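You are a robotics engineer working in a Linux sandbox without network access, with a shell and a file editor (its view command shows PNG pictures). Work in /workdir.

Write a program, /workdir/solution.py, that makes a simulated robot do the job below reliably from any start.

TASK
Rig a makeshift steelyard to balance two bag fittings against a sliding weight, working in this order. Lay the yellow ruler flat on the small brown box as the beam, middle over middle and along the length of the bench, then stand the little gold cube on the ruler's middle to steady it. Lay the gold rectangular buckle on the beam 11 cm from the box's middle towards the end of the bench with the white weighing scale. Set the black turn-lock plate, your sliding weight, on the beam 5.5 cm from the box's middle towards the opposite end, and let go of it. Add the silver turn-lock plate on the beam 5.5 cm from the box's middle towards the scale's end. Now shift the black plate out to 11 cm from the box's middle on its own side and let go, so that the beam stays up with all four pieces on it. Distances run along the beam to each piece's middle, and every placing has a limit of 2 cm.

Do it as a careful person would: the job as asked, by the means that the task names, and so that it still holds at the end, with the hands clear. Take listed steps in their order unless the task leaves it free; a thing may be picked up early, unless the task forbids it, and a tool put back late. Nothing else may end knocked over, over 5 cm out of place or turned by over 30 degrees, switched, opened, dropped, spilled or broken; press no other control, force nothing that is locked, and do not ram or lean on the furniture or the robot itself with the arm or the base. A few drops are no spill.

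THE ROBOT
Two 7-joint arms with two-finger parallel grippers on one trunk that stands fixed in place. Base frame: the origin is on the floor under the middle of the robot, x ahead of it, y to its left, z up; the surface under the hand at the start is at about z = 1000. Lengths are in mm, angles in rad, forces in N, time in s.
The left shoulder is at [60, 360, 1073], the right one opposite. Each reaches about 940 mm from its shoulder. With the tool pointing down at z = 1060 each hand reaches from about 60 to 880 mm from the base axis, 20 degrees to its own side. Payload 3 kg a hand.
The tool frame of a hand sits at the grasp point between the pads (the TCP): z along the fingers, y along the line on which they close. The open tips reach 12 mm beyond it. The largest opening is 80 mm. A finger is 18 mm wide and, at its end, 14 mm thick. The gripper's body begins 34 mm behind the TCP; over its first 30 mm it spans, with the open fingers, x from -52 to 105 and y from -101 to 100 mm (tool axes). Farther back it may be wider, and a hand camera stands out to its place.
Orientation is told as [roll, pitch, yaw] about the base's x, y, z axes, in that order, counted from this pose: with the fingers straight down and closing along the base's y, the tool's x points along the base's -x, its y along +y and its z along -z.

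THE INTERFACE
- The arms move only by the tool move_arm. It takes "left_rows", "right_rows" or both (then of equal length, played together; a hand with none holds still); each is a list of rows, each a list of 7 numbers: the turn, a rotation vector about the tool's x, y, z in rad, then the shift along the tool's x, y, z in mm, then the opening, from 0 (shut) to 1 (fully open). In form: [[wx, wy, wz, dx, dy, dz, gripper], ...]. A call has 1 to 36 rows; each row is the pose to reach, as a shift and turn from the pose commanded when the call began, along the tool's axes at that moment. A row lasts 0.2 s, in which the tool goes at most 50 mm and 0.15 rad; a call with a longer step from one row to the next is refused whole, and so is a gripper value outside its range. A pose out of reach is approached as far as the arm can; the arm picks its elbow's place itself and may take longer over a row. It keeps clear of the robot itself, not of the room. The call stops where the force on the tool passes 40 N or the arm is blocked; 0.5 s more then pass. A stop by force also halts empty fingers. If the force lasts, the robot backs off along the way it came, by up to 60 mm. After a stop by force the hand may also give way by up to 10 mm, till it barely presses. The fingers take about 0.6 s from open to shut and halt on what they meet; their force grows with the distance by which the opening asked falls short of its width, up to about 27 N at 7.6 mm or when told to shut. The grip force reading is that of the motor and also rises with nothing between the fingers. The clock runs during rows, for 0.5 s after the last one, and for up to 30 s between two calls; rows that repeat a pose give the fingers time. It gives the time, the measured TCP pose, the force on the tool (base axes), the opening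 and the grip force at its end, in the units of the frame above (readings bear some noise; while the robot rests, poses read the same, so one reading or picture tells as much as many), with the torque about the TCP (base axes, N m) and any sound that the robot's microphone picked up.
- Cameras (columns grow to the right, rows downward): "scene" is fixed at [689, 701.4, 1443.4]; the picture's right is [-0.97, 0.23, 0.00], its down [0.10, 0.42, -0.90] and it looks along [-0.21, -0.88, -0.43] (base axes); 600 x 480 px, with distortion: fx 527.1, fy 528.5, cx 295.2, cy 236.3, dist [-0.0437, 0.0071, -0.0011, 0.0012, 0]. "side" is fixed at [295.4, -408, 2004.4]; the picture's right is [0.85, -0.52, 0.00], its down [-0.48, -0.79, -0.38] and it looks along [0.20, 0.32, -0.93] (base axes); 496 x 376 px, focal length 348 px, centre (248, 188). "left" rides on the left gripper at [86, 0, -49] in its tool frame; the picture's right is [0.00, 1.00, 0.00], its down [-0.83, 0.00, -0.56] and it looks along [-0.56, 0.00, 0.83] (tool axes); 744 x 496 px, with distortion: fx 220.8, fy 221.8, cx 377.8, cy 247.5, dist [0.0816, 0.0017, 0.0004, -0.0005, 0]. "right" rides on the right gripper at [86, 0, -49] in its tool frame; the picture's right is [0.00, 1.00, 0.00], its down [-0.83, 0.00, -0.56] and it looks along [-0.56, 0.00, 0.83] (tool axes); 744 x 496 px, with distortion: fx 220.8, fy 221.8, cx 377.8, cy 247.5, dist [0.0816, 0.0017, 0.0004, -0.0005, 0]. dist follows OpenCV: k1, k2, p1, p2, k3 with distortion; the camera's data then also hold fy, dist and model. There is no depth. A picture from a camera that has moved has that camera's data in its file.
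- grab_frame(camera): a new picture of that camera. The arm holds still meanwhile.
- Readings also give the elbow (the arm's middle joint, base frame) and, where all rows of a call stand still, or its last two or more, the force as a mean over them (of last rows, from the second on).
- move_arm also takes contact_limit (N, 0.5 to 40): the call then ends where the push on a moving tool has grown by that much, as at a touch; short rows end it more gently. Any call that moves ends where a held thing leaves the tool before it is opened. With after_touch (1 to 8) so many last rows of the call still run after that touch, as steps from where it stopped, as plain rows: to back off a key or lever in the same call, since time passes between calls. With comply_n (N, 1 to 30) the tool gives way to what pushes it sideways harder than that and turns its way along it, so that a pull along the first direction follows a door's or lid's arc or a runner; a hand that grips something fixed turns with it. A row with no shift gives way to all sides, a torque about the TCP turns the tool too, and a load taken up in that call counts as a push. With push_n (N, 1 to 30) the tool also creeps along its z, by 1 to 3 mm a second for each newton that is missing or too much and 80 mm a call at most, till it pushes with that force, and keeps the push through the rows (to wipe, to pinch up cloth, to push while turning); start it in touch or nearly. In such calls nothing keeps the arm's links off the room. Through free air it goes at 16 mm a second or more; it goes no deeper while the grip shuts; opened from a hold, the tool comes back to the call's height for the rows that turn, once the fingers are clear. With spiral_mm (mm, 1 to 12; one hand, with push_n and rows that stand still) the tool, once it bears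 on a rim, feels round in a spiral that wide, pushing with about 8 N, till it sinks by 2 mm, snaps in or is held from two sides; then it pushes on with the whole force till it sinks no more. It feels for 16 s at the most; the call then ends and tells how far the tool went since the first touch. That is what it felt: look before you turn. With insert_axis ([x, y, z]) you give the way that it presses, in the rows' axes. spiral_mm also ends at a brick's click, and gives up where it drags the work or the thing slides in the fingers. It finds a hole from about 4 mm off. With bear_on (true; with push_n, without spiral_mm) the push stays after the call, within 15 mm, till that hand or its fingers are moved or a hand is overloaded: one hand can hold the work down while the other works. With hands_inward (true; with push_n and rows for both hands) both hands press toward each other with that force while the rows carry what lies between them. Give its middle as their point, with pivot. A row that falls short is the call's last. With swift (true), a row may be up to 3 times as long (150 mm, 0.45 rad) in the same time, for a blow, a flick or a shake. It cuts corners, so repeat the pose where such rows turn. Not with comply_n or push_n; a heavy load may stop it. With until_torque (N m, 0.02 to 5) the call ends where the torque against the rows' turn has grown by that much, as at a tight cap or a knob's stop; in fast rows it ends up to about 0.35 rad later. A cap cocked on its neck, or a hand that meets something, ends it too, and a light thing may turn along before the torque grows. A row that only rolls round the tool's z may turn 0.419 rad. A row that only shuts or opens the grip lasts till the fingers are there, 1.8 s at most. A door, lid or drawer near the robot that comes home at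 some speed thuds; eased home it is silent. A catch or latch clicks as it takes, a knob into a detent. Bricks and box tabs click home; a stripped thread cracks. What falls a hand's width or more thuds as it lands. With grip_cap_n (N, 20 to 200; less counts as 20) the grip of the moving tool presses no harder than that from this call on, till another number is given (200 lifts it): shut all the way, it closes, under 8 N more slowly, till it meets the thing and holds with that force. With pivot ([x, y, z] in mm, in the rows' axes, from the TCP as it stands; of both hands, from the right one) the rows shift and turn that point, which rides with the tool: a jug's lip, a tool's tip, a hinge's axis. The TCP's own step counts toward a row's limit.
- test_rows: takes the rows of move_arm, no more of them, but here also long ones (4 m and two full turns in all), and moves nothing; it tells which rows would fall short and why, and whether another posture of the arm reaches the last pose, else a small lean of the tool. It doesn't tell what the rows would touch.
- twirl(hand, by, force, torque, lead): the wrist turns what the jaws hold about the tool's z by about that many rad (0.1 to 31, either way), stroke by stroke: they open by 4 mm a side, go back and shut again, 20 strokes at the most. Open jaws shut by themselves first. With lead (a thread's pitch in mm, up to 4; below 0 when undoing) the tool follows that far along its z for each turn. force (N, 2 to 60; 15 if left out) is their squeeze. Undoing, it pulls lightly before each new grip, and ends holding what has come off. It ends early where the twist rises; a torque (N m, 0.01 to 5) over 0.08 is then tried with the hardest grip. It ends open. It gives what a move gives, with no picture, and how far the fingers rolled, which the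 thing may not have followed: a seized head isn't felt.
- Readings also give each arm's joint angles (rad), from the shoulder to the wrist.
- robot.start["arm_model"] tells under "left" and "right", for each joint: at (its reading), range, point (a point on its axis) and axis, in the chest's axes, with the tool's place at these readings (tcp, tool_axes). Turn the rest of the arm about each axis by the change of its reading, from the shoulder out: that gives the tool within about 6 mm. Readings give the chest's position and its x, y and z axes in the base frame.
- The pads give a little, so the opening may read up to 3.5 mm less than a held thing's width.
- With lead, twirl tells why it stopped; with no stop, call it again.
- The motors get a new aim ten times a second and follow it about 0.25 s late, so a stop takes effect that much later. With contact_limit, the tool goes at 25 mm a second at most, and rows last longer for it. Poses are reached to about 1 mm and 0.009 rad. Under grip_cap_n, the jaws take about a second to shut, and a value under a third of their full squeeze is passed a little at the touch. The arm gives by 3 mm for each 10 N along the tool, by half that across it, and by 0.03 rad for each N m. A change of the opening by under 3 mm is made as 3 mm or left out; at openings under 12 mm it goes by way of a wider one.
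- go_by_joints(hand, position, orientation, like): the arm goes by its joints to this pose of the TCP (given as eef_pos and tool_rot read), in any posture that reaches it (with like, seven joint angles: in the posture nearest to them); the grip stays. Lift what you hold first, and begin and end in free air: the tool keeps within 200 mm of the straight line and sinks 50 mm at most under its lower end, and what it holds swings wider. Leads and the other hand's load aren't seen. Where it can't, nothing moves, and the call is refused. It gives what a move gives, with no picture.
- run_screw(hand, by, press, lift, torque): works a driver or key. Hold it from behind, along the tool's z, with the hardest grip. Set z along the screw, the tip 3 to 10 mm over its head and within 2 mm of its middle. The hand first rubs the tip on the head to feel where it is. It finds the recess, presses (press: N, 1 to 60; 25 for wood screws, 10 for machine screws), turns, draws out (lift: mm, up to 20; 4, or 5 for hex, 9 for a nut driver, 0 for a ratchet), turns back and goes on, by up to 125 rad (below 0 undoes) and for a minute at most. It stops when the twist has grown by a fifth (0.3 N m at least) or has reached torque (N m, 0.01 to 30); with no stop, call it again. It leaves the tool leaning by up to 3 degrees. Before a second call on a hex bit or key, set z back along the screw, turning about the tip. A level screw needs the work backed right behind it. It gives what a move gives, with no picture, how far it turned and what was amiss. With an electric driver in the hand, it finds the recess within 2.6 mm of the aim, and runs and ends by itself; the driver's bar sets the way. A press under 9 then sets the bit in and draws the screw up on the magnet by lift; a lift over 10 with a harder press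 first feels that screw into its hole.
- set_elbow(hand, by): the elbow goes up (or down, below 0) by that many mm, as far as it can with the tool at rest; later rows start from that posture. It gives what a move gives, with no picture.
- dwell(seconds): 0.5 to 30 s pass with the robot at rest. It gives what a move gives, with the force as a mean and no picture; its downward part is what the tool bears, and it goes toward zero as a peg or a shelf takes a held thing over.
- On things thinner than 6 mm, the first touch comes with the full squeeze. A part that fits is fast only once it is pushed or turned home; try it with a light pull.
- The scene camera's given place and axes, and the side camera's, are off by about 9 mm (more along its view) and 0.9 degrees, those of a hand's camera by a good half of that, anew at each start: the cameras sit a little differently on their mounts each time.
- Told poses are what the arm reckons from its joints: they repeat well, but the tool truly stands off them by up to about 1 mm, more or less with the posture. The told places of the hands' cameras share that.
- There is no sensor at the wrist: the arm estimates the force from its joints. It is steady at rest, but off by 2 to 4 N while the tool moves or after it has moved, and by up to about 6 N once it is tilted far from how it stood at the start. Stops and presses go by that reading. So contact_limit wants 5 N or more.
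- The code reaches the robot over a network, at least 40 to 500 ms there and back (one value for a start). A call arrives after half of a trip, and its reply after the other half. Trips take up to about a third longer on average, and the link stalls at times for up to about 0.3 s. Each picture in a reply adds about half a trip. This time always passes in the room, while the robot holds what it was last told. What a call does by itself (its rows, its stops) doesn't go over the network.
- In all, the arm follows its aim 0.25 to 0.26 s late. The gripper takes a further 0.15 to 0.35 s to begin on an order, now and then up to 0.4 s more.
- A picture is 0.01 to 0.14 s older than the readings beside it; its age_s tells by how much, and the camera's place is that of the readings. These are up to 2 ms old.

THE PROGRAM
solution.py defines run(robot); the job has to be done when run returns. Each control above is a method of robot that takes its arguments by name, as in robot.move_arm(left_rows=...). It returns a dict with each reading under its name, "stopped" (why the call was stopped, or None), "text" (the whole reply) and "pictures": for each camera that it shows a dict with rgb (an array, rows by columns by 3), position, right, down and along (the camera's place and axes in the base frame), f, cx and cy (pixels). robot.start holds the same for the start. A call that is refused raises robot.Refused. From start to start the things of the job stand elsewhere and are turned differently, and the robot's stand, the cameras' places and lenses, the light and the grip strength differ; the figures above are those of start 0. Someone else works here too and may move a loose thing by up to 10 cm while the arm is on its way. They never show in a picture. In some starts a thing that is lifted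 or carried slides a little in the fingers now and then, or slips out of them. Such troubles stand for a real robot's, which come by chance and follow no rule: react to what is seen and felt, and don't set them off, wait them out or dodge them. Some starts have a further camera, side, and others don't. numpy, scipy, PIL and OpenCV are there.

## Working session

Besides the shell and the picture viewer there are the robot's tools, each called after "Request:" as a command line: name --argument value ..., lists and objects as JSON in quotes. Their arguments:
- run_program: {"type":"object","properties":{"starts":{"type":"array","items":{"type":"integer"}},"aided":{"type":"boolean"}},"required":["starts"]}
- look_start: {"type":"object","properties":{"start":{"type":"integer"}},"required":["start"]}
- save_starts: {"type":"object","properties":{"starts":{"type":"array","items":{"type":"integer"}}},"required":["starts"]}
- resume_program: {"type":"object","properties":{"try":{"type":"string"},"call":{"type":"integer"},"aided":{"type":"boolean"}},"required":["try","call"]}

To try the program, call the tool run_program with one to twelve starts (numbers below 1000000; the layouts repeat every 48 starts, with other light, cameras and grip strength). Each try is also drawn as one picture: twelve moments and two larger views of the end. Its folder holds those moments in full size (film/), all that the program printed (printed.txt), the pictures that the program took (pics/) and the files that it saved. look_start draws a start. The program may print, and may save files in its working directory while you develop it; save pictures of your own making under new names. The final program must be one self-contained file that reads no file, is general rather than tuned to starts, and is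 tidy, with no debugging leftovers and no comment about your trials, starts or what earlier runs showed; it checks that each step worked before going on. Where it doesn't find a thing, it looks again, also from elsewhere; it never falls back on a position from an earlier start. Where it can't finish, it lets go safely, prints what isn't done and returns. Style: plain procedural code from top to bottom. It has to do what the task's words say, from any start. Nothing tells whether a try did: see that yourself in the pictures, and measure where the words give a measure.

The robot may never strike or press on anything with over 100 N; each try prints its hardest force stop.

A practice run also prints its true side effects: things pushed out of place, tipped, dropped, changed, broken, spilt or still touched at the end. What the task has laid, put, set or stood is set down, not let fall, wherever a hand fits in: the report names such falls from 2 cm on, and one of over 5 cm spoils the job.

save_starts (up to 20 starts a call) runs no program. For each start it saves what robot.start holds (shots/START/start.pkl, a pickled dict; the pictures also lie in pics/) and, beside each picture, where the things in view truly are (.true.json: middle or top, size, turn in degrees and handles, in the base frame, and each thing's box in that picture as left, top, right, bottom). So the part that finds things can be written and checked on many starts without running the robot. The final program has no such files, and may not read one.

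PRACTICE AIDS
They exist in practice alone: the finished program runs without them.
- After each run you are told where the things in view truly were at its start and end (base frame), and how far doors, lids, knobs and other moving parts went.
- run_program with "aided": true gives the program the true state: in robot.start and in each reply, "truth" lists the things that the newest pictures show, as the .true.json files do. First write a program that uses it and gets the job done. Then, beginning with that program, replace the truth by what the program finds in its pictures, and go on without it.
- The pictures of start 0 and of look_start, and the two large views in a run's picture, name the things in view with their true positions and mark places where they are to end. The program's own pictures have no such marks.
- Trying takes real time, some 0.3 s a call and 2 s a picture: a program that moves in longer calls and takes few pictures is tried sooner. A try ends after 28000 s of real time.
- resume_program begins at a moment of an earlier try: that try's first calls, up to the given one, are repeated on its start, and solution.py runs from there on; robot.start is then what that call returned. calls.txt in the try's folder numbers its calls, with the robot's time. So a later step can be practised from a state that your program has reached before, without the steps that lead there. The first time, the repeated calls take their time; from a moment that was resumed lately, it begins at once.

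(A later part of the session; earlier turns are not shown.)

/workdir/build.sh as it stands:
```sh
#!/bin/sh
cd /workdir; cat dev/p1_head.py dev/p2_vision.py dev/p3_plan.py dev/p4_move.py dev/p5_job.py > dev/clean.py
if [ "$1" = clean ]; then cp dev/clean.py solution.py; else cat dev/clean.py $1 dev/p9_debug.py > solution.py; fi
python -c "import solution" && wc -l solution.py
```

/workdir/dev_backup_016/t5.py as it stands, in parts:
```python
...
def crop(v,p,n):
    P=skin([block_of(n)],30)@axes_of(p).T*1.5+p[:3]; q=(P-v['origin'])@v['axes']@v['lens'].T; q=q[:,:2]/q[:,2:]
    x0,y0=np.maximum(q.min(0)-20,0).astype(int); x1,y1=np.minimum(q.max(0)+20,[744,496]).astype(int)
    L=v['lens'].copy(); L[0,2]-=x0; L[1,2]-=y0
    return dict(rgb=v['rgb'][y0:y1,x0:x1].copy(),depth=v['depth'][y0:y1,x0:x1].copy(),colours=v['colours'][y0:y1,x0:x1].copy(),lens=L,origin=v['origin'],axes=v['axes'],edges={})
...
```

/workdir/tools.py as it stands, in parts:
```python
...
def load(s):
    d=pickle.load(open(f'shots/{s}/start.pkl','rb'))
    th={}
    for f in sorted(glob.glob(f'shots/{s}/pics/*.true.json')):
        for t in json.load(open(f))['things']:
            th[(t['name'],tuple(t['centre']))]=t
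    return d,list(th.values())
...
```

```bash
cd /workdir; cp dev/final_048.py solution.py; for d in runs/053_*; do echo "== $d"; grep -E "FAKE|BOXMOVED|SHORT|REACH" $d/dbg.txt | cut -c1-110; done
```

```text
== runs/053_start8001
  34.5 FAKE box off by [27. 59.  0.]
 118.6    BOXMOVED True right box (671 -57 1000 y90) err 1 -7 0 a0 BIG
 183.0    BOXMOVED False right box (671 -51 1000 y88) err 1 -1 0 a-2
== runs/053_start8006
  35.4 FAKE box off by [-75. -62.   0.]
 106.3    BOXMOVED True right box (668 2 1000 y90) err -2 2 0 a0
 171.6    BOXMOVED False right box (671 1 1000 y90) err 1 1 0 a1
== runs/053_start8011
  35.0 FAKE box off by [64. 36.  0.]
 173.4    BOXMOVED True right box (703 142 1000 y117) err 1 -7 0 a90 BIG
 273.8    TRAVEL SHORT right [ 495.4  -308.8  1226.2     0.56   -0.15] [ 595.22  -87.35 1150.      1.15   -0.3
 277.3    BOXMOVED False left box (701 150 1000 y29) err -1 1 0 a2
 419.5    TRAVEL SHORT left [ 699.4    94.7  1104.7    -1.55    0.  ] [ 700.21   40.34 1104.5    -1.56    0.  
== runs/053_start8026
  43.1 FAKE box off by [-28.  43.   0.]
 111.1    BOXMOVED True right box (728 1 1000 y96) err 8 1 0 a7 BIG
 180.7    BOXMOVED False right box (719 0 1000 y90) err -1 0 0 a0
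== runs/053_start8031
  98.1 FAKE box off by [-42. -25.   0.]
 140.3    BOXMOVED True right box (668 0 1000 y90) err -2 0 0 a0
 199.8    BOXMOVED False right box (670 1 1000 y90) err 0 1 0 a1
== runs/053_start8036
  37.3 FAKE box off by [26. 80.  0.]
 118.9    BOXMOVED True left box (718 -2 1000 y90) err -2 -2 0 a0
 204.2    BOXMOVED False right box (718 -2 1000 y88) err -2 -2 0 a-1
== runs/053_start8041
  40.7 FAKE box off by [ 4. 94.  0.]
 112.8    BOXMOVED True right box (670 97 1000 y90) err 0 -3 0 a0
 183.9    BOXMOVED False right box (669 100 1000 y89) err -1 0 0 a0
 358.4    TRAVEL SHORT left [ 668.    -10.2  1104.8    -1.57   -0.  ] [ 668.    -10.47 1104.5    -1.57    0.  
== runs/053_start8303
 104.3 FAKE box off by [  2. -47.   0.]
 149.3    BOXMOVED True right box (672 -2 1000 y90) err 2 -2 0 a0
 206.6    BOXMOVED False right box (671 -1 1000 y89) err 1 -1 0 a-1
```

```bash
cd /workdir; awk '$1<300' runs/053_start8011/dbg.txt | grep -v -E "mark|DRIFT" | cut -c1-150 | sed -n 2,48p; python - <<'E'
import pickle, numpy as np
L=pickle.load(open('runs/053_start8011/log2.pkl','rb'))['log']
last=None
for e in L:
    t=e['truth']['box']; k=tuple(t[:2].round())
    if k!=last: print(round(e['time'],1),e['tag'],e['hand'],e['pose'].round(1),'true box',k,round(np.degrees(t[3])),'believed',e['places'].get('box',np.zeros(2))[:2].round())
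    last=k
E
```

```text
  35.0 FAKE box off by [64. 36.  0.]
  35.0 PLAN 2s ruler 0 -> ruler right turn 0 lean 0 off -40 lift 0 [ 733.4   37.3 1070.     1.6]
  67.0      #8 see ruler (583 -298 1000 y89) err -1 -2 0 a0 fit 0.77 1.0s
  75.4      #9 see ruler NONE fit 0.00 0.4s
  80.6   pick False w 50.9  ruler (583 -297 1000 y89) err -68 -2 0 a1 BIG
  80.6   FIND ruler [ 583. -297. 1000.] true [ 651 -295 1000    0]
  84.8      #10 see ruler (648 -296 1000 y89) err -3 -1 0 a0 fit 0.74 6.1s
  91.8      #11 see ruler (649 -296 1000 y89) err -2 -1 0 a0 fit 0.76 4.6s
  91.8 PLAN 3s ruler 0 -> buckle left turn 248 lean 35 off 0 lift 0 [ 553.2  126.7 1000.     1.6]
 111.6      #12 see buckle (774 73 1000 y175) err 0 -1 0 a1 fit 0.45 0.4s
 111.6   pick False w 75.0  buckle (774 73 1000 y175) err 0 -1 0 a1
 111.6   FIND buckle [ 774.   73. 1000.] true [ 774   74 1000    0]
 117.8      #13 see buckle NONE fit 0.00 0.8s
 122.2      #14 see buckle NONE fit 0.00 0.2s
 128.5      #15 see buckle (775 76 1000 y175) err 1 2 0 a1 fit 0.44 0.8s
 130.8      #16 see buckle (774 74 1000 y176) err 0 0 0 a1 fit 0.53 0.3s
 130.8 PLAN 3s ruler 0 -> ruler right turn 0 lean 0 off -40 lift 0 [ 733.4   37.3 1070.     1.6]
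 144.3      #17 see ruler (650 -299 1000 y89) err -1 -4 0 a0 fit 0.78 0.5s
 152.8      #18 see ruler NONE fit 0.00 0.6s
 154.9   pick True w 32.9 h 0.5 ruler (650 -296 1000 y89) err 0 -1 0 a0
 173.4    BOXMOVED True right box (703 142 1000 y117) err 1 -7 0 a90 BIG
 174.5   set False
 180.8    release ruler (650 -296 1001 y89) err -1 -1 0 a0 ruler tilt 0.0
 184.7   set True
 186.9    UNWIND right [ 0.202  0.168 -0.187  1.264  0.03   1.71  -1.541] [ 649.5  -335.6  1300.3     1.56    0.  ]
 186.9    UNWIND -> None [-0.016, -0.557, -0.286, 1.997, -0.15, 1.679, -0.279]
 194.6      #21 see box (700 150 1000 y29) err -2 1 0 a2 fit 0.59 0.3s
 194.6 PLAN 2s ruler 0 -> ruler right turn 180 lean 0 off 0 lift 0 [ 641.  -120.2 1000.     4.7]
 206.8      #22 see ruler (650 -291 1000 y89) err -1 4 0 a-1 fit 0.72 0.8s
 215.1      #23 see ruler (650 -381 1000 y89) err -1 -86 0 a-1 BIG fit 0.39 0.5s
 216.7   pick True w 33.1 h 0.5 ruler (650 -296 1000 y89) err -1 -1 0 a-1
 227.4    release ruler (641 -120 1001 y270) err 0 1 -1 a0 ruler tilt 0.0
 231.2   set True
 237.1    UNWIND right [-0.531 -0.532  0.061  2.005  0.033  1.665 -0.476] [ 398.6 -519.5 1299.8    0.    -0. ]
 237.1    UNWIND -> None [-0.096, -0.546, -0.232, 1.998, -0.12, 1.674, -0.311]
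 243.7      #24 see box (701 150 1000 y29) err -1 1 0 a2 fit 0.60 0.3s
 243.7 PLAN 1s ruler 0 -> ruler left turn 0 lean 0 off 0 lift 0 [ 700.7  150.3 1070.     4.7]
 252.1      #25 see ruler (641 -122 1000 y271) err 0 -1 0 a2 fit 0.68 0.6s
 260.6      #26 see ruler (640 -120 1000 y271) err -1 1 0 a2 fit 0.57 0.5s
 262.7   pick True w 33.1 h 0.5 ruler (641 -120 1000 y271) err 0 1 0 a1
 270.5    STOP stopped in row 11 (left hand): the held thing left the tool; the commanded pose is now the
 273.8    TRAVEL SHORT right [ 495.4  -308.8  1226.2     0.56   -0.15] [ 595.22  -87.35 1150.      1.15   -0.3 ]
 277.3    BOXMOVED False left box (701 150 1000 y29) err -1 1 0 a2
 277.3    release ruler (701 150 1071 y270) err 3 1 1 a0 ruler tilt 0.0
 283.2   set True
 293.0      #28 see box (701 150 1000 y29) err -1 1 0 a2 fit 0.49 0.1s
 293.0      #28 see ruler (699 151 1070 y270) err 0 2 0 a1 fit 0.59 0.4s
6.8 ['survey'] left [ 3.994e+02  4.004e+02  1.260e+03 -0.000e+00  2.000e-01] true box (np.float64(670.0), np.float64(0.0)) -90 believed [0. 0.]
167.2 ['set_down'] left [ 6.2590e+02  2.7320e+02  1.1506e+03 -1.2000e+00 -3.0000e-01] true box (np.float64(702.0), np.float64(149.0)) -152 believed [733.  37.]
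```

```bash
cd /workdir; ./build.sh clean; awk 'length>120' solution.py; diff dev/final_048.py solution.py; cp solution.py dev/final_054.py; mkdir -p dev_backup_054; cp dev/p[1-5]_*.py dev_backup_054/
```

```text
1266 solution.py
262a263,270
> def fits_at(view, model, trials, blur):
>     """How well a model fits at each of very many trial places."""
>     fits = np.zeros(len(trials))
>     for first in range(0, len(trials), 2000):
>         fits[first:first + 2000] = edge_match(view, model, trials[first:first + 2000], blur)[0]
>     return fits
> 
> 
362,364c370
<     fits = np.zeros(len(trials))
<     for first in range(0, len(trials), 2000):
<         fits[first:first + 2000] = edge_match(view, rough, trials[first:first + 2000], blur)[0]
---
>     fits = fits_at(view, rough, trials, blur)
973a980,1000
> def has_box_moved(holder):
>     """Whether the box fits clearly better away from its place, and note where if so.
> 
>     The ruler hides it from the hand that holds the ruler, so the other hand looks, from two sides.
>     """
>     hand, before, views = HANDS[holder == "left"], places["box"], []
>     for turn in (1.15, 0.8):
>         yaw = state["along"] - QUARTER - OUTWARD[hand] * turn
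>         if travel(hand, np.r_[before[:3] - 260 * heading(yaw) + [0, 0, 150], yaw, -0.3]):
>             views.append(past_others(look(hand), "box"))
>     if not views:
>         return False
>     trials = np.vstack([before, trial_places(views[-1], "box", before, 110, 5, False)])
>     fits = sum(fits_at(view, edge_model(shape_of("box"), 16), trials, 1.3) for view in views)
>     if fits.max() <= 1.3 * fits[np.linalg.norm(trials[:, :2] - before[:2], axis=1) <= 20].max():
>         return False
>     places["box"] = trials[np.argmax(fits)]
>     park(hand)
>     return True
> 
> 
989a1017
>     state["fallen"] |= {name for name in expected[1:] if not is_raised(places[name])}
1085c1113
<     if state["aim"][hand][2] > pose[2] + 8 or on_box and check_place(hand, "box", 12) == "moved":
---
>     if state["aim"][hand][2] > pose[2] + 8 or on_box and has_box_moved(hand):
```

Request:
run_program --starts '[600003,600055,600107,600159,600211,600263,600315,600367,600419,600471,600523,600575]' --aided false

```text
start 600003: the program ran to its end; ended at 366 s after 153 calls; force stops 0; side effects: none; picture: runs/054_start600003/film.png
truly, at the start (base frame, mm): ruler middle [662.0, -225.0, 1001.0], turned -90.0 degrees; small brown box middle [720.0, 0.0, 1035.0], turned -90.0 degrees; letter die middle [840.0, -27.0, 1011.0], turned -81.0 degrees; buckle middle [813.0, 56.0, 1002.0], turned -55.0 degrees; turn-lock plate middle [640.0, 250.0, 1008.0], turned -90.0 degrees; turn-lock plate middle [560.0, 10.0, 1008.0], turned -90.0 degrees
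truly, at the end (base frame, mm): ruler middle [718.0, 3.0, 1071.0], turned -89.0 degrees; small brown box middle [720.0, 0.0, 1035.0], turned -90.0 degrees; letter die middle [720.0, 0.0, 1084.0], turned -89.0 degrees; buckle middle [718.0, 109.0, 1075.0], turned -90.0 degrees; turn-lock plate middle [722.0, -110.0, 1081.0], turned -88.0 degrees; turn-lock plate middle [716.0, 56.0, 1081.0], turned -89.0 degrees; parcel tape roll middle [670.0, -750.0, 1072.0], turned 91.0 degrees; parcel tape roll middle [670.0, -750.0, 1024.0], turned 37.0 degrees
truly, parts that move: counting scale tare key slides from 0 (shut) to 2 (open) mm: -0 at the start, -0 to -0 on the way, -0 at the end; sample key slides from 0 (shut) to 2 (open) mm: -0 at the start, -0 to -0 on the way, -0 at the end; counting scale pan slides from -2 (shut) to 12 (open) mm: 0.5 at the start, 0.5 to 0.5 on the way, 0.5 at the end
Done: the beam is up with all four pieces in their places.

start 600055: the program ran to its end; ended at 355 s after 149 calls; force stops 0; side effects: none; picture: runs/054_start600055/film.png
truly, at the start (base frame, mm): ruler middle [774.0, -253.0, 1001.0], turned -90.0 degrees; small brown box middle [670.0, -50.0, 1035.0], turned -90.0 degrees; letter die middle [743.0, -26.0, 1011.0], turned -158.0 degrees; buckle middle [720.0, 201.0, 1002.0], turned 11.0 degrees; turn-lock plate middle [590.0, 200.0, 1008.0], turned -90.0 degrees; turn-lock plate middle [510.0, -40.0, 1008.0], turned -90.0 degrees; counting scale tare key middle [553.0, 488.0, 1050.0], slid to -0.0 (shut 0.0, open 2.0); sample key middle [553.0, 516.0, 1050.0], slid to -0.0 (shut 0.0, open 2.0); eyelet box middle [735.0, 600.0, 1170.0], turned -87.0 degrees; zip stop box middle [735.0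, 600.0, 1126.0], turned -93.0 degrees; counting scale pan middle [708.0, 620.0, 1099.0], slid to 0.5 (shut -2.0, open 12.0); counting scale middle [680.0, 620.0, 1040.0], turned -90.0 degrees
truly, at the end (base frame, mm): ruler middle [671.0, -49.0, 1071.0], turned -90.0 degrees; small brown box middle [670.0, -50.0, 1035.0], turned -90.0 degrees; letter die middle [671.0, -49.0, 1084.0], turned 89.0 degrees; buckle middle [673.0, 61.0, 1075.0], turned -90.0 degrees; turn-lock plate middle [673.0, -162.0, 1081.0], turned -90.0 degrees; turn-lock plate middle [673.0, 5.0, 1081.0], turned -90.0 degrees; sample key middle [553.0, 516.0, 1050.0], slid to -0.0 (shut 0.0, open 2.0); counting scale tare key middle [553.0, 488.0, 1050.0], slid to -0.0 (shut 0.0, open 2.0); eyelet box middle [735.0, 600.0, 1170.0], turned -87.0 degrees; counting scale pan middle [708.0, 620.0, 1099.0], slid to 0.5 (shut -2.0, open 12.0); zip stop box middle [735.0, 600.0, 1126.0], turned -93.0 degrees; counting scale middle [680.0, 620.0, 1040.0], turned -90.0 degrees; parcel tape roll middle [620.0, -800.0, 1072.0], turned 91.0 degrees
truly, parts that move: counting scale tare key slides from 0 (shut) to 2 (open) mm: -0 at the start, -0 to -0 on the way, -0 at the end; sample key slides from 0 (shut) to 2 (open) mm: -0 at the start, -0 to -0 on the way, -0 at the end; counting scale pan slides from -2 (shut) to 12 (open) mm: 0.5 at the start, 0.5 to 0.5 on the way, 0.5 at the end
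The cube was not picked up; looking for it again.
The cube was not picked up; looking for it again.
Done: the beam is up with all four pieces in their places.

start 600107: the program ran to its end; ended at 305 s after 137 calls; force stops 0; side effects: none; picture: runs/054_start600107/film.png
truly, at the start (base frame, mm): ruler middle [618.0, -243.0, 1001.0], turned -90.0 degrees; small brown box middle [570.0, 100.0, 1035.0], turned -90.0 degrees; letter die middle [688.0, -307.0, 1011.0], turned 176.0 degrees; buckle middle [547.0, 354.0, 1002.0], turned -153.0 degrees; turn-lock plate middle [490.0, 350.0, 1008.0], turned -90.0 degrees; turn-lock plate middle [410.0, 110.0, 1008.0], turned -90.0 degrees; counting scale tare key middle [453.0, 638.0, 1050.0], slid to -0.0 (shut 0.0, open 2.0); order sheet middle [870.0, -170.0, 1000.0], its own corners [[792.0, -334.0, 1000.0], [999.0, -298.0, 1000.0], [948.0, -6.0, 1000.0], [741.0, -42.0, 1000.0]], 100% lying open; sample key middle [453.0, 666.0, 1050.0], slid to -0.0 (shut 0.0, open 2.0)
truly, at the end (base frame, mm): ruler middle [572.0, 100.0, 1071.0], turned -90.0 degrees; small brown box middle [570.0, 100.0, 1035.0], turned -90.0 degrees; letter die middle [573.0, 103.0, 1084.0], turned -91.0 degrees; buckle middle [572.0, 209.0, 1075.0], turned -91.0 degrees; turn-lock plate middle [574.0, -8.0, 1081.0], turned -90.0 degrees; turn-lock plate middle [574.0, 157.0, 1081.0], turned -91.0 degrees; parcel tape roll middle [520.0, -650.0, 1072.0], turned 91.0 degrees; parcel tape roll middle [520.0, -650.0, 1024.0], turned 37.0 degrees; lid middle [670.0, -730.0, 1222.0], turned -90.0 degrees; eyelet box middle [635.0, 750.0, 1170.0], turned -87.0 degrees; parcel tape roll middle [671.0, -621.0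, 1072.0], turned -71.0 degrees; small tape roll middle [450.0, -821.0, 1081.0], turned -90.0 degrees; counting scale pan middle [608.0, 770.0, 1099.0], slid to 0.5 (shut -2.0, open 12.0); steel flask middle [670.0, -730.0, 1116.0], turned -90.0 degrees; parcel tape roll middle [670.0, -620.0, 1024.0], turned -82.0 degrees; counting scale middle [580.0, 770.0, 1040.0], turned -90.0 degrees
truly, parts that move: counting scale tare key slides from 0 (shut) to 2 (open) mm: -0 at the start, -0 to -0 on the way, -0 at the end; sample key slides from 0 (shut) to 2 (open) mm: -0 at the start, -0 to -0 on the way, -0 at the end; counting scale pan slides from -2 (shut) to 12 (open) mm: 0.5 at the start, 0.5 to 0.5 on the way, 0.5 at the end
Done: the beam is up with all four pieces in their places.

start 600159: the program ran to its end; ended at 360 s after 151 calls; force stops 0; side effects: none; picture: runs/054_start600159/film.png
truly, at the start (base frame, mm): ruler middle [541.0, -284.0, 1001.0], turned -90.0 degrees; small brown box middle [670.0, 0.0, 1035.0], turned -90.0 degrees; letter die middle [585.0, -46.0, 1011.0], turned -172.0 degrees; buckle middle [666.0, 99.0, 1002.0], turned 33.0 degrees; turn-lock plate middle [590.0, 250.0, 1008.0], turned -90.0 degrees; turn-lock plate middle [510.0, 10.0, 1008.0], turned -90.0 degrees; order sheet middle [970.0, -270.0, 1000.0], its own corners [[892.0, -435.0, 1000.0], [1099.0, -398.0, 1000.0], [1048.0, -106.0, 1000.0], [841.0, -142.0, 1000.0]], 100% lying open
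truly, at the end (base frame, mm): ruler middle [672.0, 0.0, 1071.0], turned -90.0 degrees; small brown box middle [670.0, 0.0, 1035.0], turned -90.0 degrees; letter die middle [675.0, 0.0, 1084.0], turned -180.0 degrees; buckle middle [676.0, 112.0, 1075.0], turned 90.0 degrees; turn-lock plate middle [673.0, -110.0, 1081.0], turned -90.0 degrees; turn-lock plate middle [674.0, 58.0, 1081.0], turned -90.0 degrees; parcel tape roll middle [620.0, -750.0, 1072.0], turned 91.0 degrees; parcel tape roll middle [620.0, -750.0, 1024.0], turned 37.0 degrees
truly, parts that move: counting scale tare key slides from 0 (shut) to 2 (open) mm: -0 at the start, -0 to -0 on the way, -0 at the end; sample key slides from 0 (shut) to 2 (open) mm: -0 at the start, -0 to -0 on the way, -0 at the end; counting scale pan slides from -2 (shut) to 12 (open) mm: 0.5 at the start, 0.5 to 0.5 on the way, 0.5 at the end
The cube was not picked up; looking for it again.
Done: the beam is up with all four pieces in their places.

start 600211: the program ran to its end; ended at 290 s after 118 calls; force stops 0; side effects: none; picture: runs/054_start600211/film.png
truly, at the start (base frame, mm): ruler middle [790.0, -276.0, 1001.0], turned -90.0 degrees; small brown box middle [670.0, 50.0, 1035.0], turned -90.0 degrees; letter die middle [583.0, -84.0, 1011.0], turned -157.0 degrees; buckle middle [508.0, -51.0, 1002.0], turned 135.0 degrees; turn-lock plate middle [590.0, 300.0, 1008.0], turned -90.0 degrees; turn-lock plate middle [510.0, 60.0, 1008.0], turned -90.0 degrees; counting scale tare key middle [553.0, 588.0, 1050.0], slid to -0.0 (shut 0.0, open 2.0); order sheet middle [970.0, -220.0, 1000.0], its own corners [[892.0, -385.0, 1000.0], [1099.0, -348.0, 1000.0], [1048.0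, -56.0, 1000.0], [841.0, -92.0, 1000.0]], 100% lying open
truly, at the end (base frame, mm): ruler middle [669.0, 47.0, 1071.0], turned -90.0 degrees; small brown box middle [670.0, 50.0, 1035.0], turned -90.0 degrees; letter die middle [669.0, 50.0, 1084.0], turned -90.0 degrees; buckle middle [670.0, 161.0, 1075.0], turned 89.0 degrees; turn-lock plate middle [670.0, -60.0, 1081.0], turned -90.0 degrees; turn-lock plate middle [670.0, 103.0, 1081.0], turned -90.0 degrees; parcel tape roll middle [620.0, -700.0, 1072.0], turned 91.0 degrees; parcel tape roll middle [620.0, -700.0, 1024.0], turned 37.0 degrees; eyelet box middle [735.0, 700.0, 1170.0], turned -87.0 degrees; zip stop box middle [735.0, 700.0, 1126.0], turned -93.0 degrees; counting scale pan middle [708.0, 720.0, 1099.0], slid to 0.5 (shut -2.0, open 12.0); counting scale middle [680.0, 720.0, 1040.0], turned -90.0 degrees; small tape roll middle [550.0, -871.0, 1081.0], turned -90.0 degrees
truly, parts that move: counting scale tare key slides from 0 (shut) to 2 (open) mm: -0 at the start, -0 to -0 on the way, -0 at the end; sample key slides from 0 (shut) to 2 (open) mm: -0 at the start, -0 to -0 on the way, -0 at the end; counting scale pan slides from -2 (shut) to 12 (open) mm: 0.5 at the start, 0.5 to 0.5 on the way, 0.5 at the end
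Done: the beam is up with all four pieces in their places.

start 600263: the program ran to its end; ended at 276 s after 110 calls; force stops 0; side effects: none; picture: runs/054_start600263/film.png
truly, at the start (base frame, mm): ruler middle [479.0, -239.0, 1001.0], turned -90.0 degrees; small brown box middle [670.0, 0.0, 1035.0], turned -90.0 degrees; letter die middle [645.0, -339.0, 1011.0], turned 54.0 degrees; buckle middle [594.0, 84.0, 1002.0], turned 66.0 degrees; turn-lock plate middle [590.0, 250.0, 1008.0], turned -90.0 degrees; turn-lock plate middle [510.0, 10.0, 1008.0], turned -90.0 degrees; counting scale tare key middle [553.0, 538.0, 1050.0], slid to -0.0 (shut 0.0, open 2.0); sample key middle [553.0, 566.0, 1050.0], slid to -0.0 (shut 0.0, open 2.0); eyelet box middle [735.0, 650.0, 1170.0], turned -87.0 degrees; zip stop box middle [735.0, 650.0, 1126.0], turned -93.0 degrees; counting scale pan middle [708.0, 670.0, 1099.0], slid to 0.5 (shut -2.0, open 12.0)
truly, at the end (base frame, mm): ruler middle [670.0, 0.0, 1071.0], turned -90.0 degrees; small brown box middle [670.0, 0.0, 1035.0], turned -90.0 degrees; letter die middle [671.0, 0.0, 1084.0], turned 90.0 degrees; buckle middle [667.0, 110.0, 1075.0], turned 90.0 degrees; turn-lock plate middle [672.0, -111.0, 1081.0], turned -90.0 degrees; turn-lock plate middle [670.0, 56.0, 1081.0], turned -90.0 degrees; counting scale tare key middle [553.0, 538.0, 1050.0], slid to -0.0 (shut 0.0, open 2.0); eyelet box middle [735.0, 650.0, 1170.0], turned -87.0 degrees; parcel tape roll middle [620.0, -750.0, 1072.0], turned 91.0 degrees; counting scale pan middle [708.0, 670.0, 1099.0], slid to 0.5 (shut -2.0, open 12.0); zip stop box middle [735.0, 650.0, 1126.0], turned -93.0 degrees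; counting scale middle [680.0, 670.0, 1040.0], turned -90.0 degrees; parcel tape roll middle [620.0, -750.0, 1024.0], turned 37.0 degrees
truly, parts that move: counting scale tare key slides from 0 (shut) to 2 (open) mm: -0 at the start, -0 to -0 on the way, -0 at the end; sample key slides from 0 (shut) to 2 (open) mm: -0 at the start, -0 to -0 on the way, -0 at the end; counting scale pan slides from -2 (shut) to 12 (open) mm: 0.5 at the start, 0.5 to 0.5 on the way, 0.5 at the end
Done: the beam is up with all four pieces in their places.

start 600315: the program ran to its end; ended at 347 s after 147 calls; force stops 0; side effects: none; picture: runs/054_start600315/film.png
truly, at the start (base frame, mm): ruler middle [586.0, -412.0, 1001.0], turned -90.0 degrees; small brown box middle [720.0, 50.0, 1035.0], turned -90.0 degrees; letter die middle [805.0, -162.0, 1011.0], turned -163.0 degrees; buckle middle [739.0, 144.0, 1002.0], turned 101.0 degrees; turn-lock plate middle [640.0, 300.0, 1008.0], turned -90.0 degrees; turn-lock plate middle [560.0, 60.0, 1008.0], turned -90.0 degrees
truly, at the end (base frame, mm): ruler middle [721.0, 49.0, 1071.0], turned 90.0 degrees; small brown box middle [720.0, 50.0, 1035.0], turned -90.0 degrees; letter die middle [721.0, 50.0, 1084.0], turned -91.0 degrees; buckle middle [724.0, 158.0, 1075.0], turned 89.0 degrees; turn-lock plate middle [723.0, -60.0, 1081.0], turned -89.0 degrees; turn-lock plate middle [722.0, 106.0, 1081.0], turned -90.0 degrees; parcel tape roll middle [670.0, -700.0, 1072.0], turned 91.0 degrees; parcel tape roll middle [670.0, -700.0, 1024.0], turned 37.0 degrees; eyelet box middle [785.0, 700.0, 1170.0], turned -87.0 degrees
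truly, parts that move: counting scale tare key slides from 0 (shut) to 2 (open) mm: -0 at the start, -0 to -0 on the way, -0 at the end; sample key slides from 0 (shut) to 2 (open) mm: -0 at the start, -0 to -0 on the way, -0 at the end; counting scale pan slides from -2 (shut) to 12 (open) mm: 0.5 at the start, 0.5 to 0.5 on the way, 0.5 at the end
The ruler was not picked up; looking for it again.
Done: the beam is up with all four pieces in their places.

start 600367: the program ran to its end; ended at 354 s after 139 calls; force stops 0; side effects: none; picture: runs/054_start600367/film.png
truly, at the start (base frame, mm): ruler middle [597.0, -22.0, 1001.0], turned -90.0 degrees; small brown box middle [670.0, 50.0, 1035.0], turned -90.0 degrees; letter die middle [567.0, -237.0, 1011.0], turned 74.0 degrees; buckle middle [500.0, 181.0, 1002.0], turned -118.0 degrees; turn-lock plate middle [590.0, 300.0, 1008.0], turned -90.0 degrees; turn-lock plate middle [510.0, 60.0, 1008.0], turned -90.0 degrees; counting scale tare key middle [553.0, 588.0, 1050.0], slid to -0.0 (shut 0.0, open 2.0); sample key middle [553.0, 616.0, 1050.0], slid to -0.0 (shut 0.0, open 2.0); eyelet box middle [735.0, 700.0, 1170.0], turned -87.0 degrees; zip stop box middle [735.0, 700.0, 1126.0], turned -93.0 degrees; counting scale pan middle [708.0, 720.0, 1099.0], slid to 0.5 (shut -2.0, open 12.0)
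truly, at the end (base frame, mm): ruler middle [669.0, 50.0, 1071.0], turned -90.0 degrees; small brown box middle [670.0, 50.0, 1035.0], turned -90.0 degrees; letter die middle [670.0, 48.0, 1084.0], turned 180.0 degrees; buckle middle [670.0, 160.0, 1075.0], turned -90.0 degrees; turn-lock plate middle [669.0, -61.0, 1081.0], turned -91.0 degrees; turn-lock plate middle [670.0, 105.0, 1081.0], turned -90.0 degrees; parcel tape roll middle [620.0, -700.0, 1072.0], turned 91.0 degrees; parcel tape roll middle [620.0, -700.0, 1024.0], turned 37.0 degrees; eyelet box middle [735.0, 700.0, 1170.0], turned -87.0 degrees; counting scale middle [680.0, 720.0, 1040.0], turned -90.0 degrees; small tape roll middle [550.0, -871.0, 1081.0], turned -90.0 degrees
truly, parts that move: counting scale tare key slides from 0 (shut) to 2 (open) mm: -0 at the start, -0 to -0 on the way, -0 at the end; sample key slides from 0 (shut) to 2 (open) mm: -0 at the start, -0 to -0 on the way, -0 at the end; counting scale pan slides from -2 (shut) to 12 (open) mm: 0.5 at the start, 0.5 to 0.5 on the way, 0.5 at the end
The cube was not picked up; looking for it again.
The black plate fell from the fingers; looking for it.
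Done: the beam is up with all four pieces in their places.

start 600419: the program ran to its end; ended at 428 s after 179 calls; force stops 0; side effects: none; picture: runs/054_start600419/film.png
truly, at the start (base frame, mm): ruler middle [833.0, -205.0, 1001.0], turned -90.0 degrees; small brown box middle [720.0, 0.0, 1035.0], turned -90.0 degrees; letter die middle [749.0, -321.0, 1011.0], turned 145.0 degrees; buckle middle [559.0, 210.0, 1002.0], turned 66.0 degrees; turn-lock plate middle [640.0, 250.0, 1008.0], turned -90.0 degrees; turn-lock plate middle [560.0, 10.0, 1008.0], turned -90.0 degrees; counting scale tare key middle [603.0, 538.0, 1050.0], slid to -0.0 (shut 0.0, open 2.0); sample key middle [603.0, 566.0, 1050.0], slid to -0.0 (shut 0.0, open 2.0)
truly, at the end (base frame, mm): ruler middle [721.0, 2.0, 1071.0], turned -90.0 degrees; small brown box middle [720.0, 0.0, 1035.0], turned -90.0 degrees; letter die middle [723.0, -1.0, 1084.0], turned 179.0 degrees; buckle middle [720.0, 111.0, 1075.0], turned 90.0 degrees; turn-lock plate middle [723.0, -111.0, 1081.0], turned -89.0 degrees; turn-lock plate middle [721.0, 55.0, 1081.0], turned -90.0 degrees; parcel tape roll middle [670.0, -750.0, 1072.0], turned 91.0 degrees; parcel tape roll middle [670.0, -750.0, 1024.0], turned 37.0 degrees
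truly, parts that move: counting scale tare key slides from 0 (shut) to 2 (open) mm: -0 at the start, -0 to -0 on the way, -0 at the end; sample key slides from 0 (shut) to 2 (open) mm: -0 at the start, -0 to -0 on the way, -0 at the end; counting scale pan slides from -2 (shut) to 12 (open) mm: 0.5 at the start, 0.5 to 0.5 on the way, 0.5 at the end
The buckle was not picked up; looking for it again.
The black plate fell from the fingers; looking for it.
The silver plate fell from the fingers; looking for it.
The silver plate fell from the fingers; looking for it.
Done: the beam is up with all four pieces in their places.

start 600471: the program ran to its end; ended at 497 s after 191 calls; force stops 0; side effects: none; picture: runs/054_start600471/film.png
truly, at the start (base frame, mm): ruler middle [484.0, -504.0, 1001.0], turned -90.0 degrees; small brown box middle [670.0, -50.0, 1035.0], turned -90.0 degrees; letter die middle [720.0, -364.0, 1011.0], turned 58.0 degrees; buckle middle [567.0, 127.0, 1002.0], turned -120.0 degrees; turn-lock plate middle [590.0, 200.0, 1008.0], turned -90.0 degrees; turn-lock plate middle [510.0, -40.0, 1008.0], turned -90.0 degrees; counting scale tare key middle [553.0, 488.0, 1050.0], slid to -0.0 (shut 0.0, open 2.0); sample key middle [553.0, 516.0, 1050.0], slid to -0.0 (shut 0.0, open 2.0); eyelet box middle [735.0, 600.0, 1170.0], turned -87.0 degrees; zip stop box middle [735.0, 600.0, 1126.0], turned -93.0 degrees; counting scale pan middle [708.0, 620.0, 1099.0], slid to 0.5 (shut -2.0, open 12.0)
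truly, at the end (base frame, mm): ruler middle [670.0, -51.0, 1071.0], turned 90.0 degrees; small brown box middle [670.0, -50.0, 1035.0], turned -90.0 degrees; letter die middle [669.0, -51.0, 1084.0], turned 90.0 degrees; buckle middle [671.0, 60.0, 1075.0], turned -90.0 degrees; turn-lock plate middle [671.0, -160.0, 1081.0], turned -89.0 degrees; turn-lock plate middle [670.0, 5.0, 1081.0], turned -90.0 degrees; counting scale pan middle [708.0, 620.0, 1099.0], slid to 0.5 (shut -2.0, open 12.0); counting scale middle [680.0, 620.0, 1040.0], turned -90.0 degrees; parcel tape roll middle [620.0, -800.0, 1072.0], turned 91.0 degrees
truly, parts that move: counting scale tare key slides from 0 (shut) to 2 (open) mm: -0 at the start, -0 to -0 on the way, -0 at the end; sample key slides from 0 (shut) to 2 (open) mm: -0 at the start, -0 to -0 on the way, -0 at the end; counting scale pan slides from -2 (shut) to 12 (open) mm: 0.5 at the start, 0.5 to 0.5 on the way, 0.5 at the end
The ruler fell from the fingers; looking for it.
The ruler fell from the fingers; looking for it.
The ruler fell from the fingers; looking for it.
The buckle was not picked up; looking for it again.
Done: the beam is up with all four pieces in their places.

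start 600523: the program ran to its end; ended at 302 s after 122 calls; force stops 0; side effects: none; picture: runs/054_start600523/film.png
truly, at the start (base frame, mm): ruler middle [584.0, -296.0, 1001.0], turned -90.0 degrees; small brown box middle [670.0, 0.0, 1035.0], turned -90.0 degrees; letter die middle [495.0, -77.0, 1011.0], turned -10.0 degrees; buckle middle [774.0, 74.0, 1002.0], turned 175.0 degrees; turn-lock plate middle [590.0, 250.0, 1008.0], turned -90.0 degrees; turn-lock plate middle [510.0, 10.0, 1008.0], turned -90.0 degrees; counting scale tare key middle [553.0, 538.0, 1050.0], slid to -0.0 (shut 0.0, open 2.0); sample key middle [553.0, 566.0, 1050.0], slid to -0.0 (shut 0.0, open 2.0)
truly, at the end (base frame, mm): ruler middle [669.0, -2.0, 1071.0], turned -90.0 degrees; small brown box middle [670.0, 0.0, 1035.0], turned -90.0 degrees; letter die middle [671.0, 0.0, 1084.0], turned 0.0 degrees; buckle middle [671.0, 110.0, 1075.0], turned -90.0 degrees; turn-lock plate middle [670.0, -111.0, 1081.0], turned -91.0 degrees; turn-lock plate middle [669.0, 54.0, 1081.0], turned -90.0 degrees; parcel tape roll middle [620.0, -750.0, 1072.0], turned 91.0 degrees; parcel tape roll middle [620.0, -750.0, 1024.0], turned 37.0 degrees
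truly, parts that move: counting scale tare key slides from 0 (shut) to 2 (open) mm: -0 at the start, -0 to -0 on the way, -0 at the end; sample key slides from 0 (shut) to 2 (open) mm: -0 at the start, -0 to -0 on the way, -0 at the end; counting scale pan slides from -2 (shut) to 12 (open) mm: 0.5 at the start, 0.5 to 0.5 on the way, 0.5 at the end
Done: the beam is up with all four pieces in their places.

start 600575: the program ran to its end; ended at 460 s after 201 calls; force stops 0; side effects: none; picture: runs/054_start600575/film.png
truly, at the start (base frame, mm): ruler middle [597.0, -242.0, 1001.0], turned -90.0 degrees; small brown box middle [670.0, 0.0, 1035.0], turned -90.0 degrees; letter die middle [520.0, -104.0, 1011.0], turned -88.0 degrees; buckle middle [707.0, 94.0, 1002.0], turned -141.0 degrees; turn-lock plate middle [590.0, 250.0, 1008.0], turned -90.0 degrees; turn-lock plate middle [510.0, 10.0, 1008.0], turned -90.0 degrees; counting scale tare key middle [553.0, 538.0, 1050.0], slid to -0.0 (shut 0.0, open 2.0); order sheet middle [970.0, -270.0, 1000.0], its own corners [[892.0, -435.0, 1000.0], [1099.0, -398.0, 1000.0], [1048.0, -106.0, 1000.0], [841.0, -142.0, 1000.0]], 100% lying open; sample key middle [553.0, 566.0, 1050.0], slid to -0.0 (shut 0.0, open 2.0)
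truly, at the end (base frame, mm): ruler middle [671.0, -1.0, 1071.0], turned -90.0 degrees; small brown box middle [670.0, 0.0, 1035.0], turned -90.0 degrees; letter die middle [672.0, 0.0, 1084.0], turned -89.0 degrees; buckle middle [670.0, 110.0, 1075.0], turned -90.0 degrees; turn-lock plate middle [675.0, -110.0, 1081.0], turned -89.0 degrees; turn-lock plate middle [671.0, 57.0, 1081.0], turned -90.0 degrees; parcel tape roll middle [620.0, -750.0, 1072.0], turned 91.0 degrees; parcel tape roll middle [620.0, -750.0, 1024.0], turned 37.0 degrees
truly, parts that move: counting scale tare key slides from 0 (shut) to 2 (open) mm: -0 at the start, -0 to -0 on the way, -0 at the end; sample key slides from 0 (shut) to 2 (open) mm: -0 at the start, -0 to -0 on the way, -0 at the end; counting scale pan slides from -2 (shut) to 12 (open) mm: 0.5 at the start, 0.5 to 0.5 on the way, 0.5 at the end
The cube fell from the fingers; looking for it.
The black plate fell from the fingers; looking for it.
The black plate fell from the fingers; looking for it.
The black plate fell from the fingers; looking for it.
Done: the beam is up with all four pieces in their places.
```

```bash
cd /workdir; cmp solution.py runs/054_start600575/solution.py && echo "same file as run"; grep -n -i -E "open\(|pickle|truth|dbg|debug|TODO" solution.py; for d in runs/054_*; do echo "$d fell=$(grep -c fell $d/printed.txt) missed=$(grep -c 'not picked' $d/printed.txt) putback=$(grep -c 'put back' $d/printed.txt)"; done; python - <<'E'
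from PIL import Image, ImageDraw
import glob
ds=sorted(glob.glob('runs/054_start*'))
W=Image.new('RGB',(3*560,4*210))
for i,d in enumerate(ds):
    f=sorted(glob.glob(d+'/pics/*.png'))[-1]
    im=Image.open(f).convert('RGB').crop((92,140,652,350))
    ImageDraw.Draw(im).text((4,4),f[9:],fill='red')
    W.paste(im,(560*(i%3),210*(i//3)))
W.save('v/end054.png')
E
```

```text
same file as run
runs/054_start600003 fell=0 missed=0 putback=0
runs/054_start600055 fell=0 missed=2 putback=0
runs/054_start600107 fell=0 missed=0 putback=0
runs/054_start600159 fell=0 missed=1 putback=0
runs/054_start600211 fell=0 missed=0 putback=0
runs/054_start600263 fell=0 missed=0 putback=0
runs/054_start600315 fell=0 missed=1 putback=0
runs/054_start600367 fell=1 missed=1 putback=0
runs/054_start600419 fell=3 missed=1 putback=0
runs/054_start600471 fell=3 missed=1 putback=0
runs/054_start600523 fell=0 missed=0 putback=0
runs/054_start600575 fell=4 missed=0 putback=0
```

View /workdir/v/end054.png

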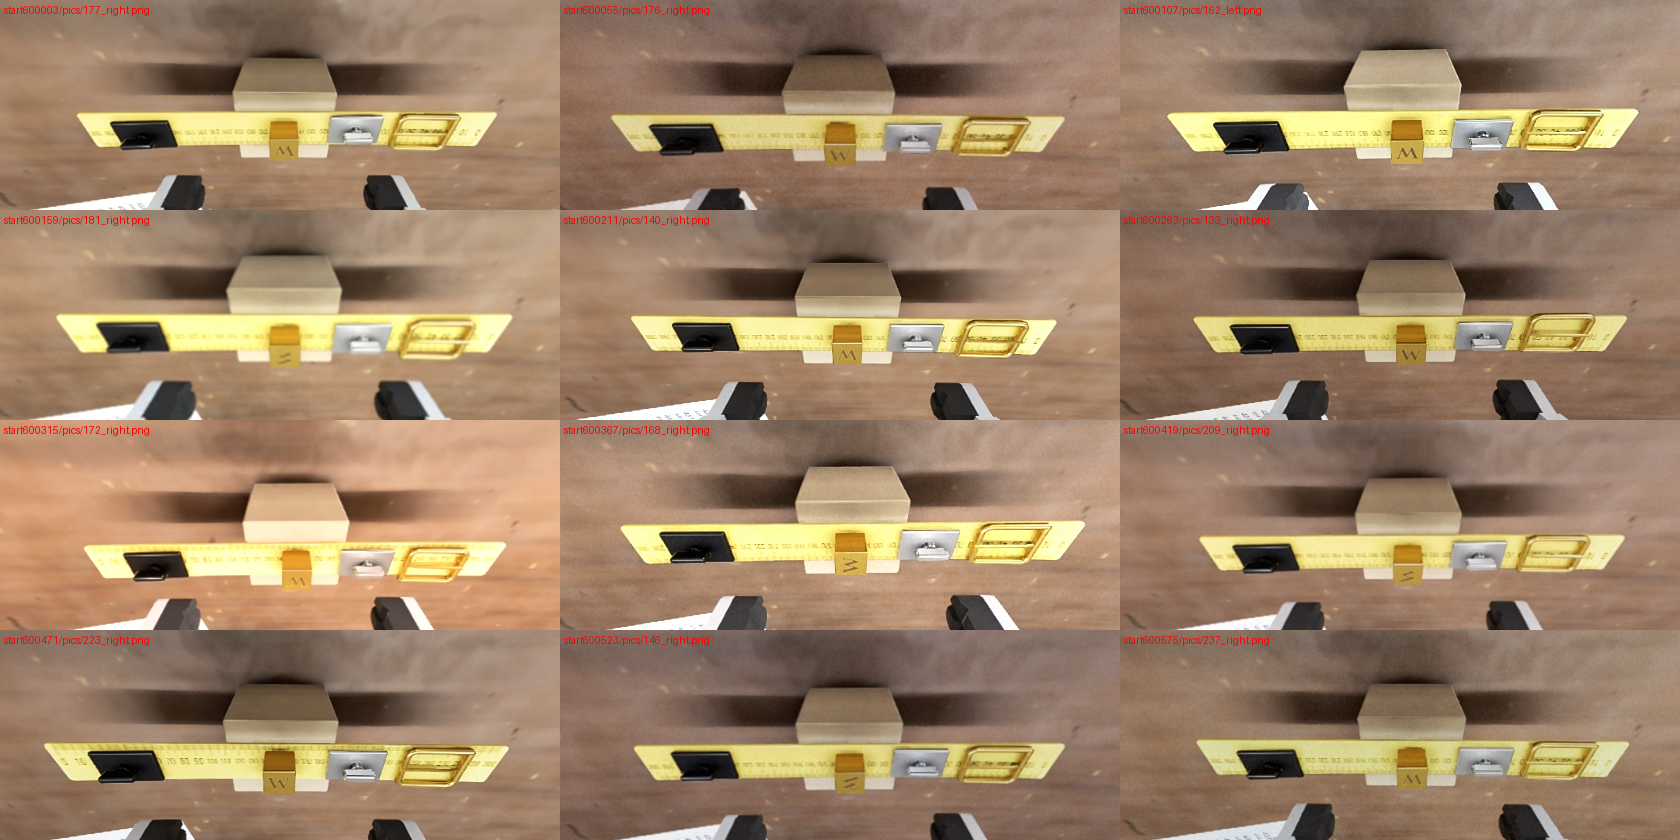

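```bash
cd /workdir && cmp solution.py dev/final_054.py && echo "identical to tested build" && python3 -m py_compile solution.py && echo compiles && wc -l solution.py && (grep -nE "open\(|pickle|imwrite|np\.load|\"truth\"|'truth'" solution.py || echo "no file access or truth use")
```

```text
identical to tested build
compiles
1266 solution.py
no file access or truth use
```

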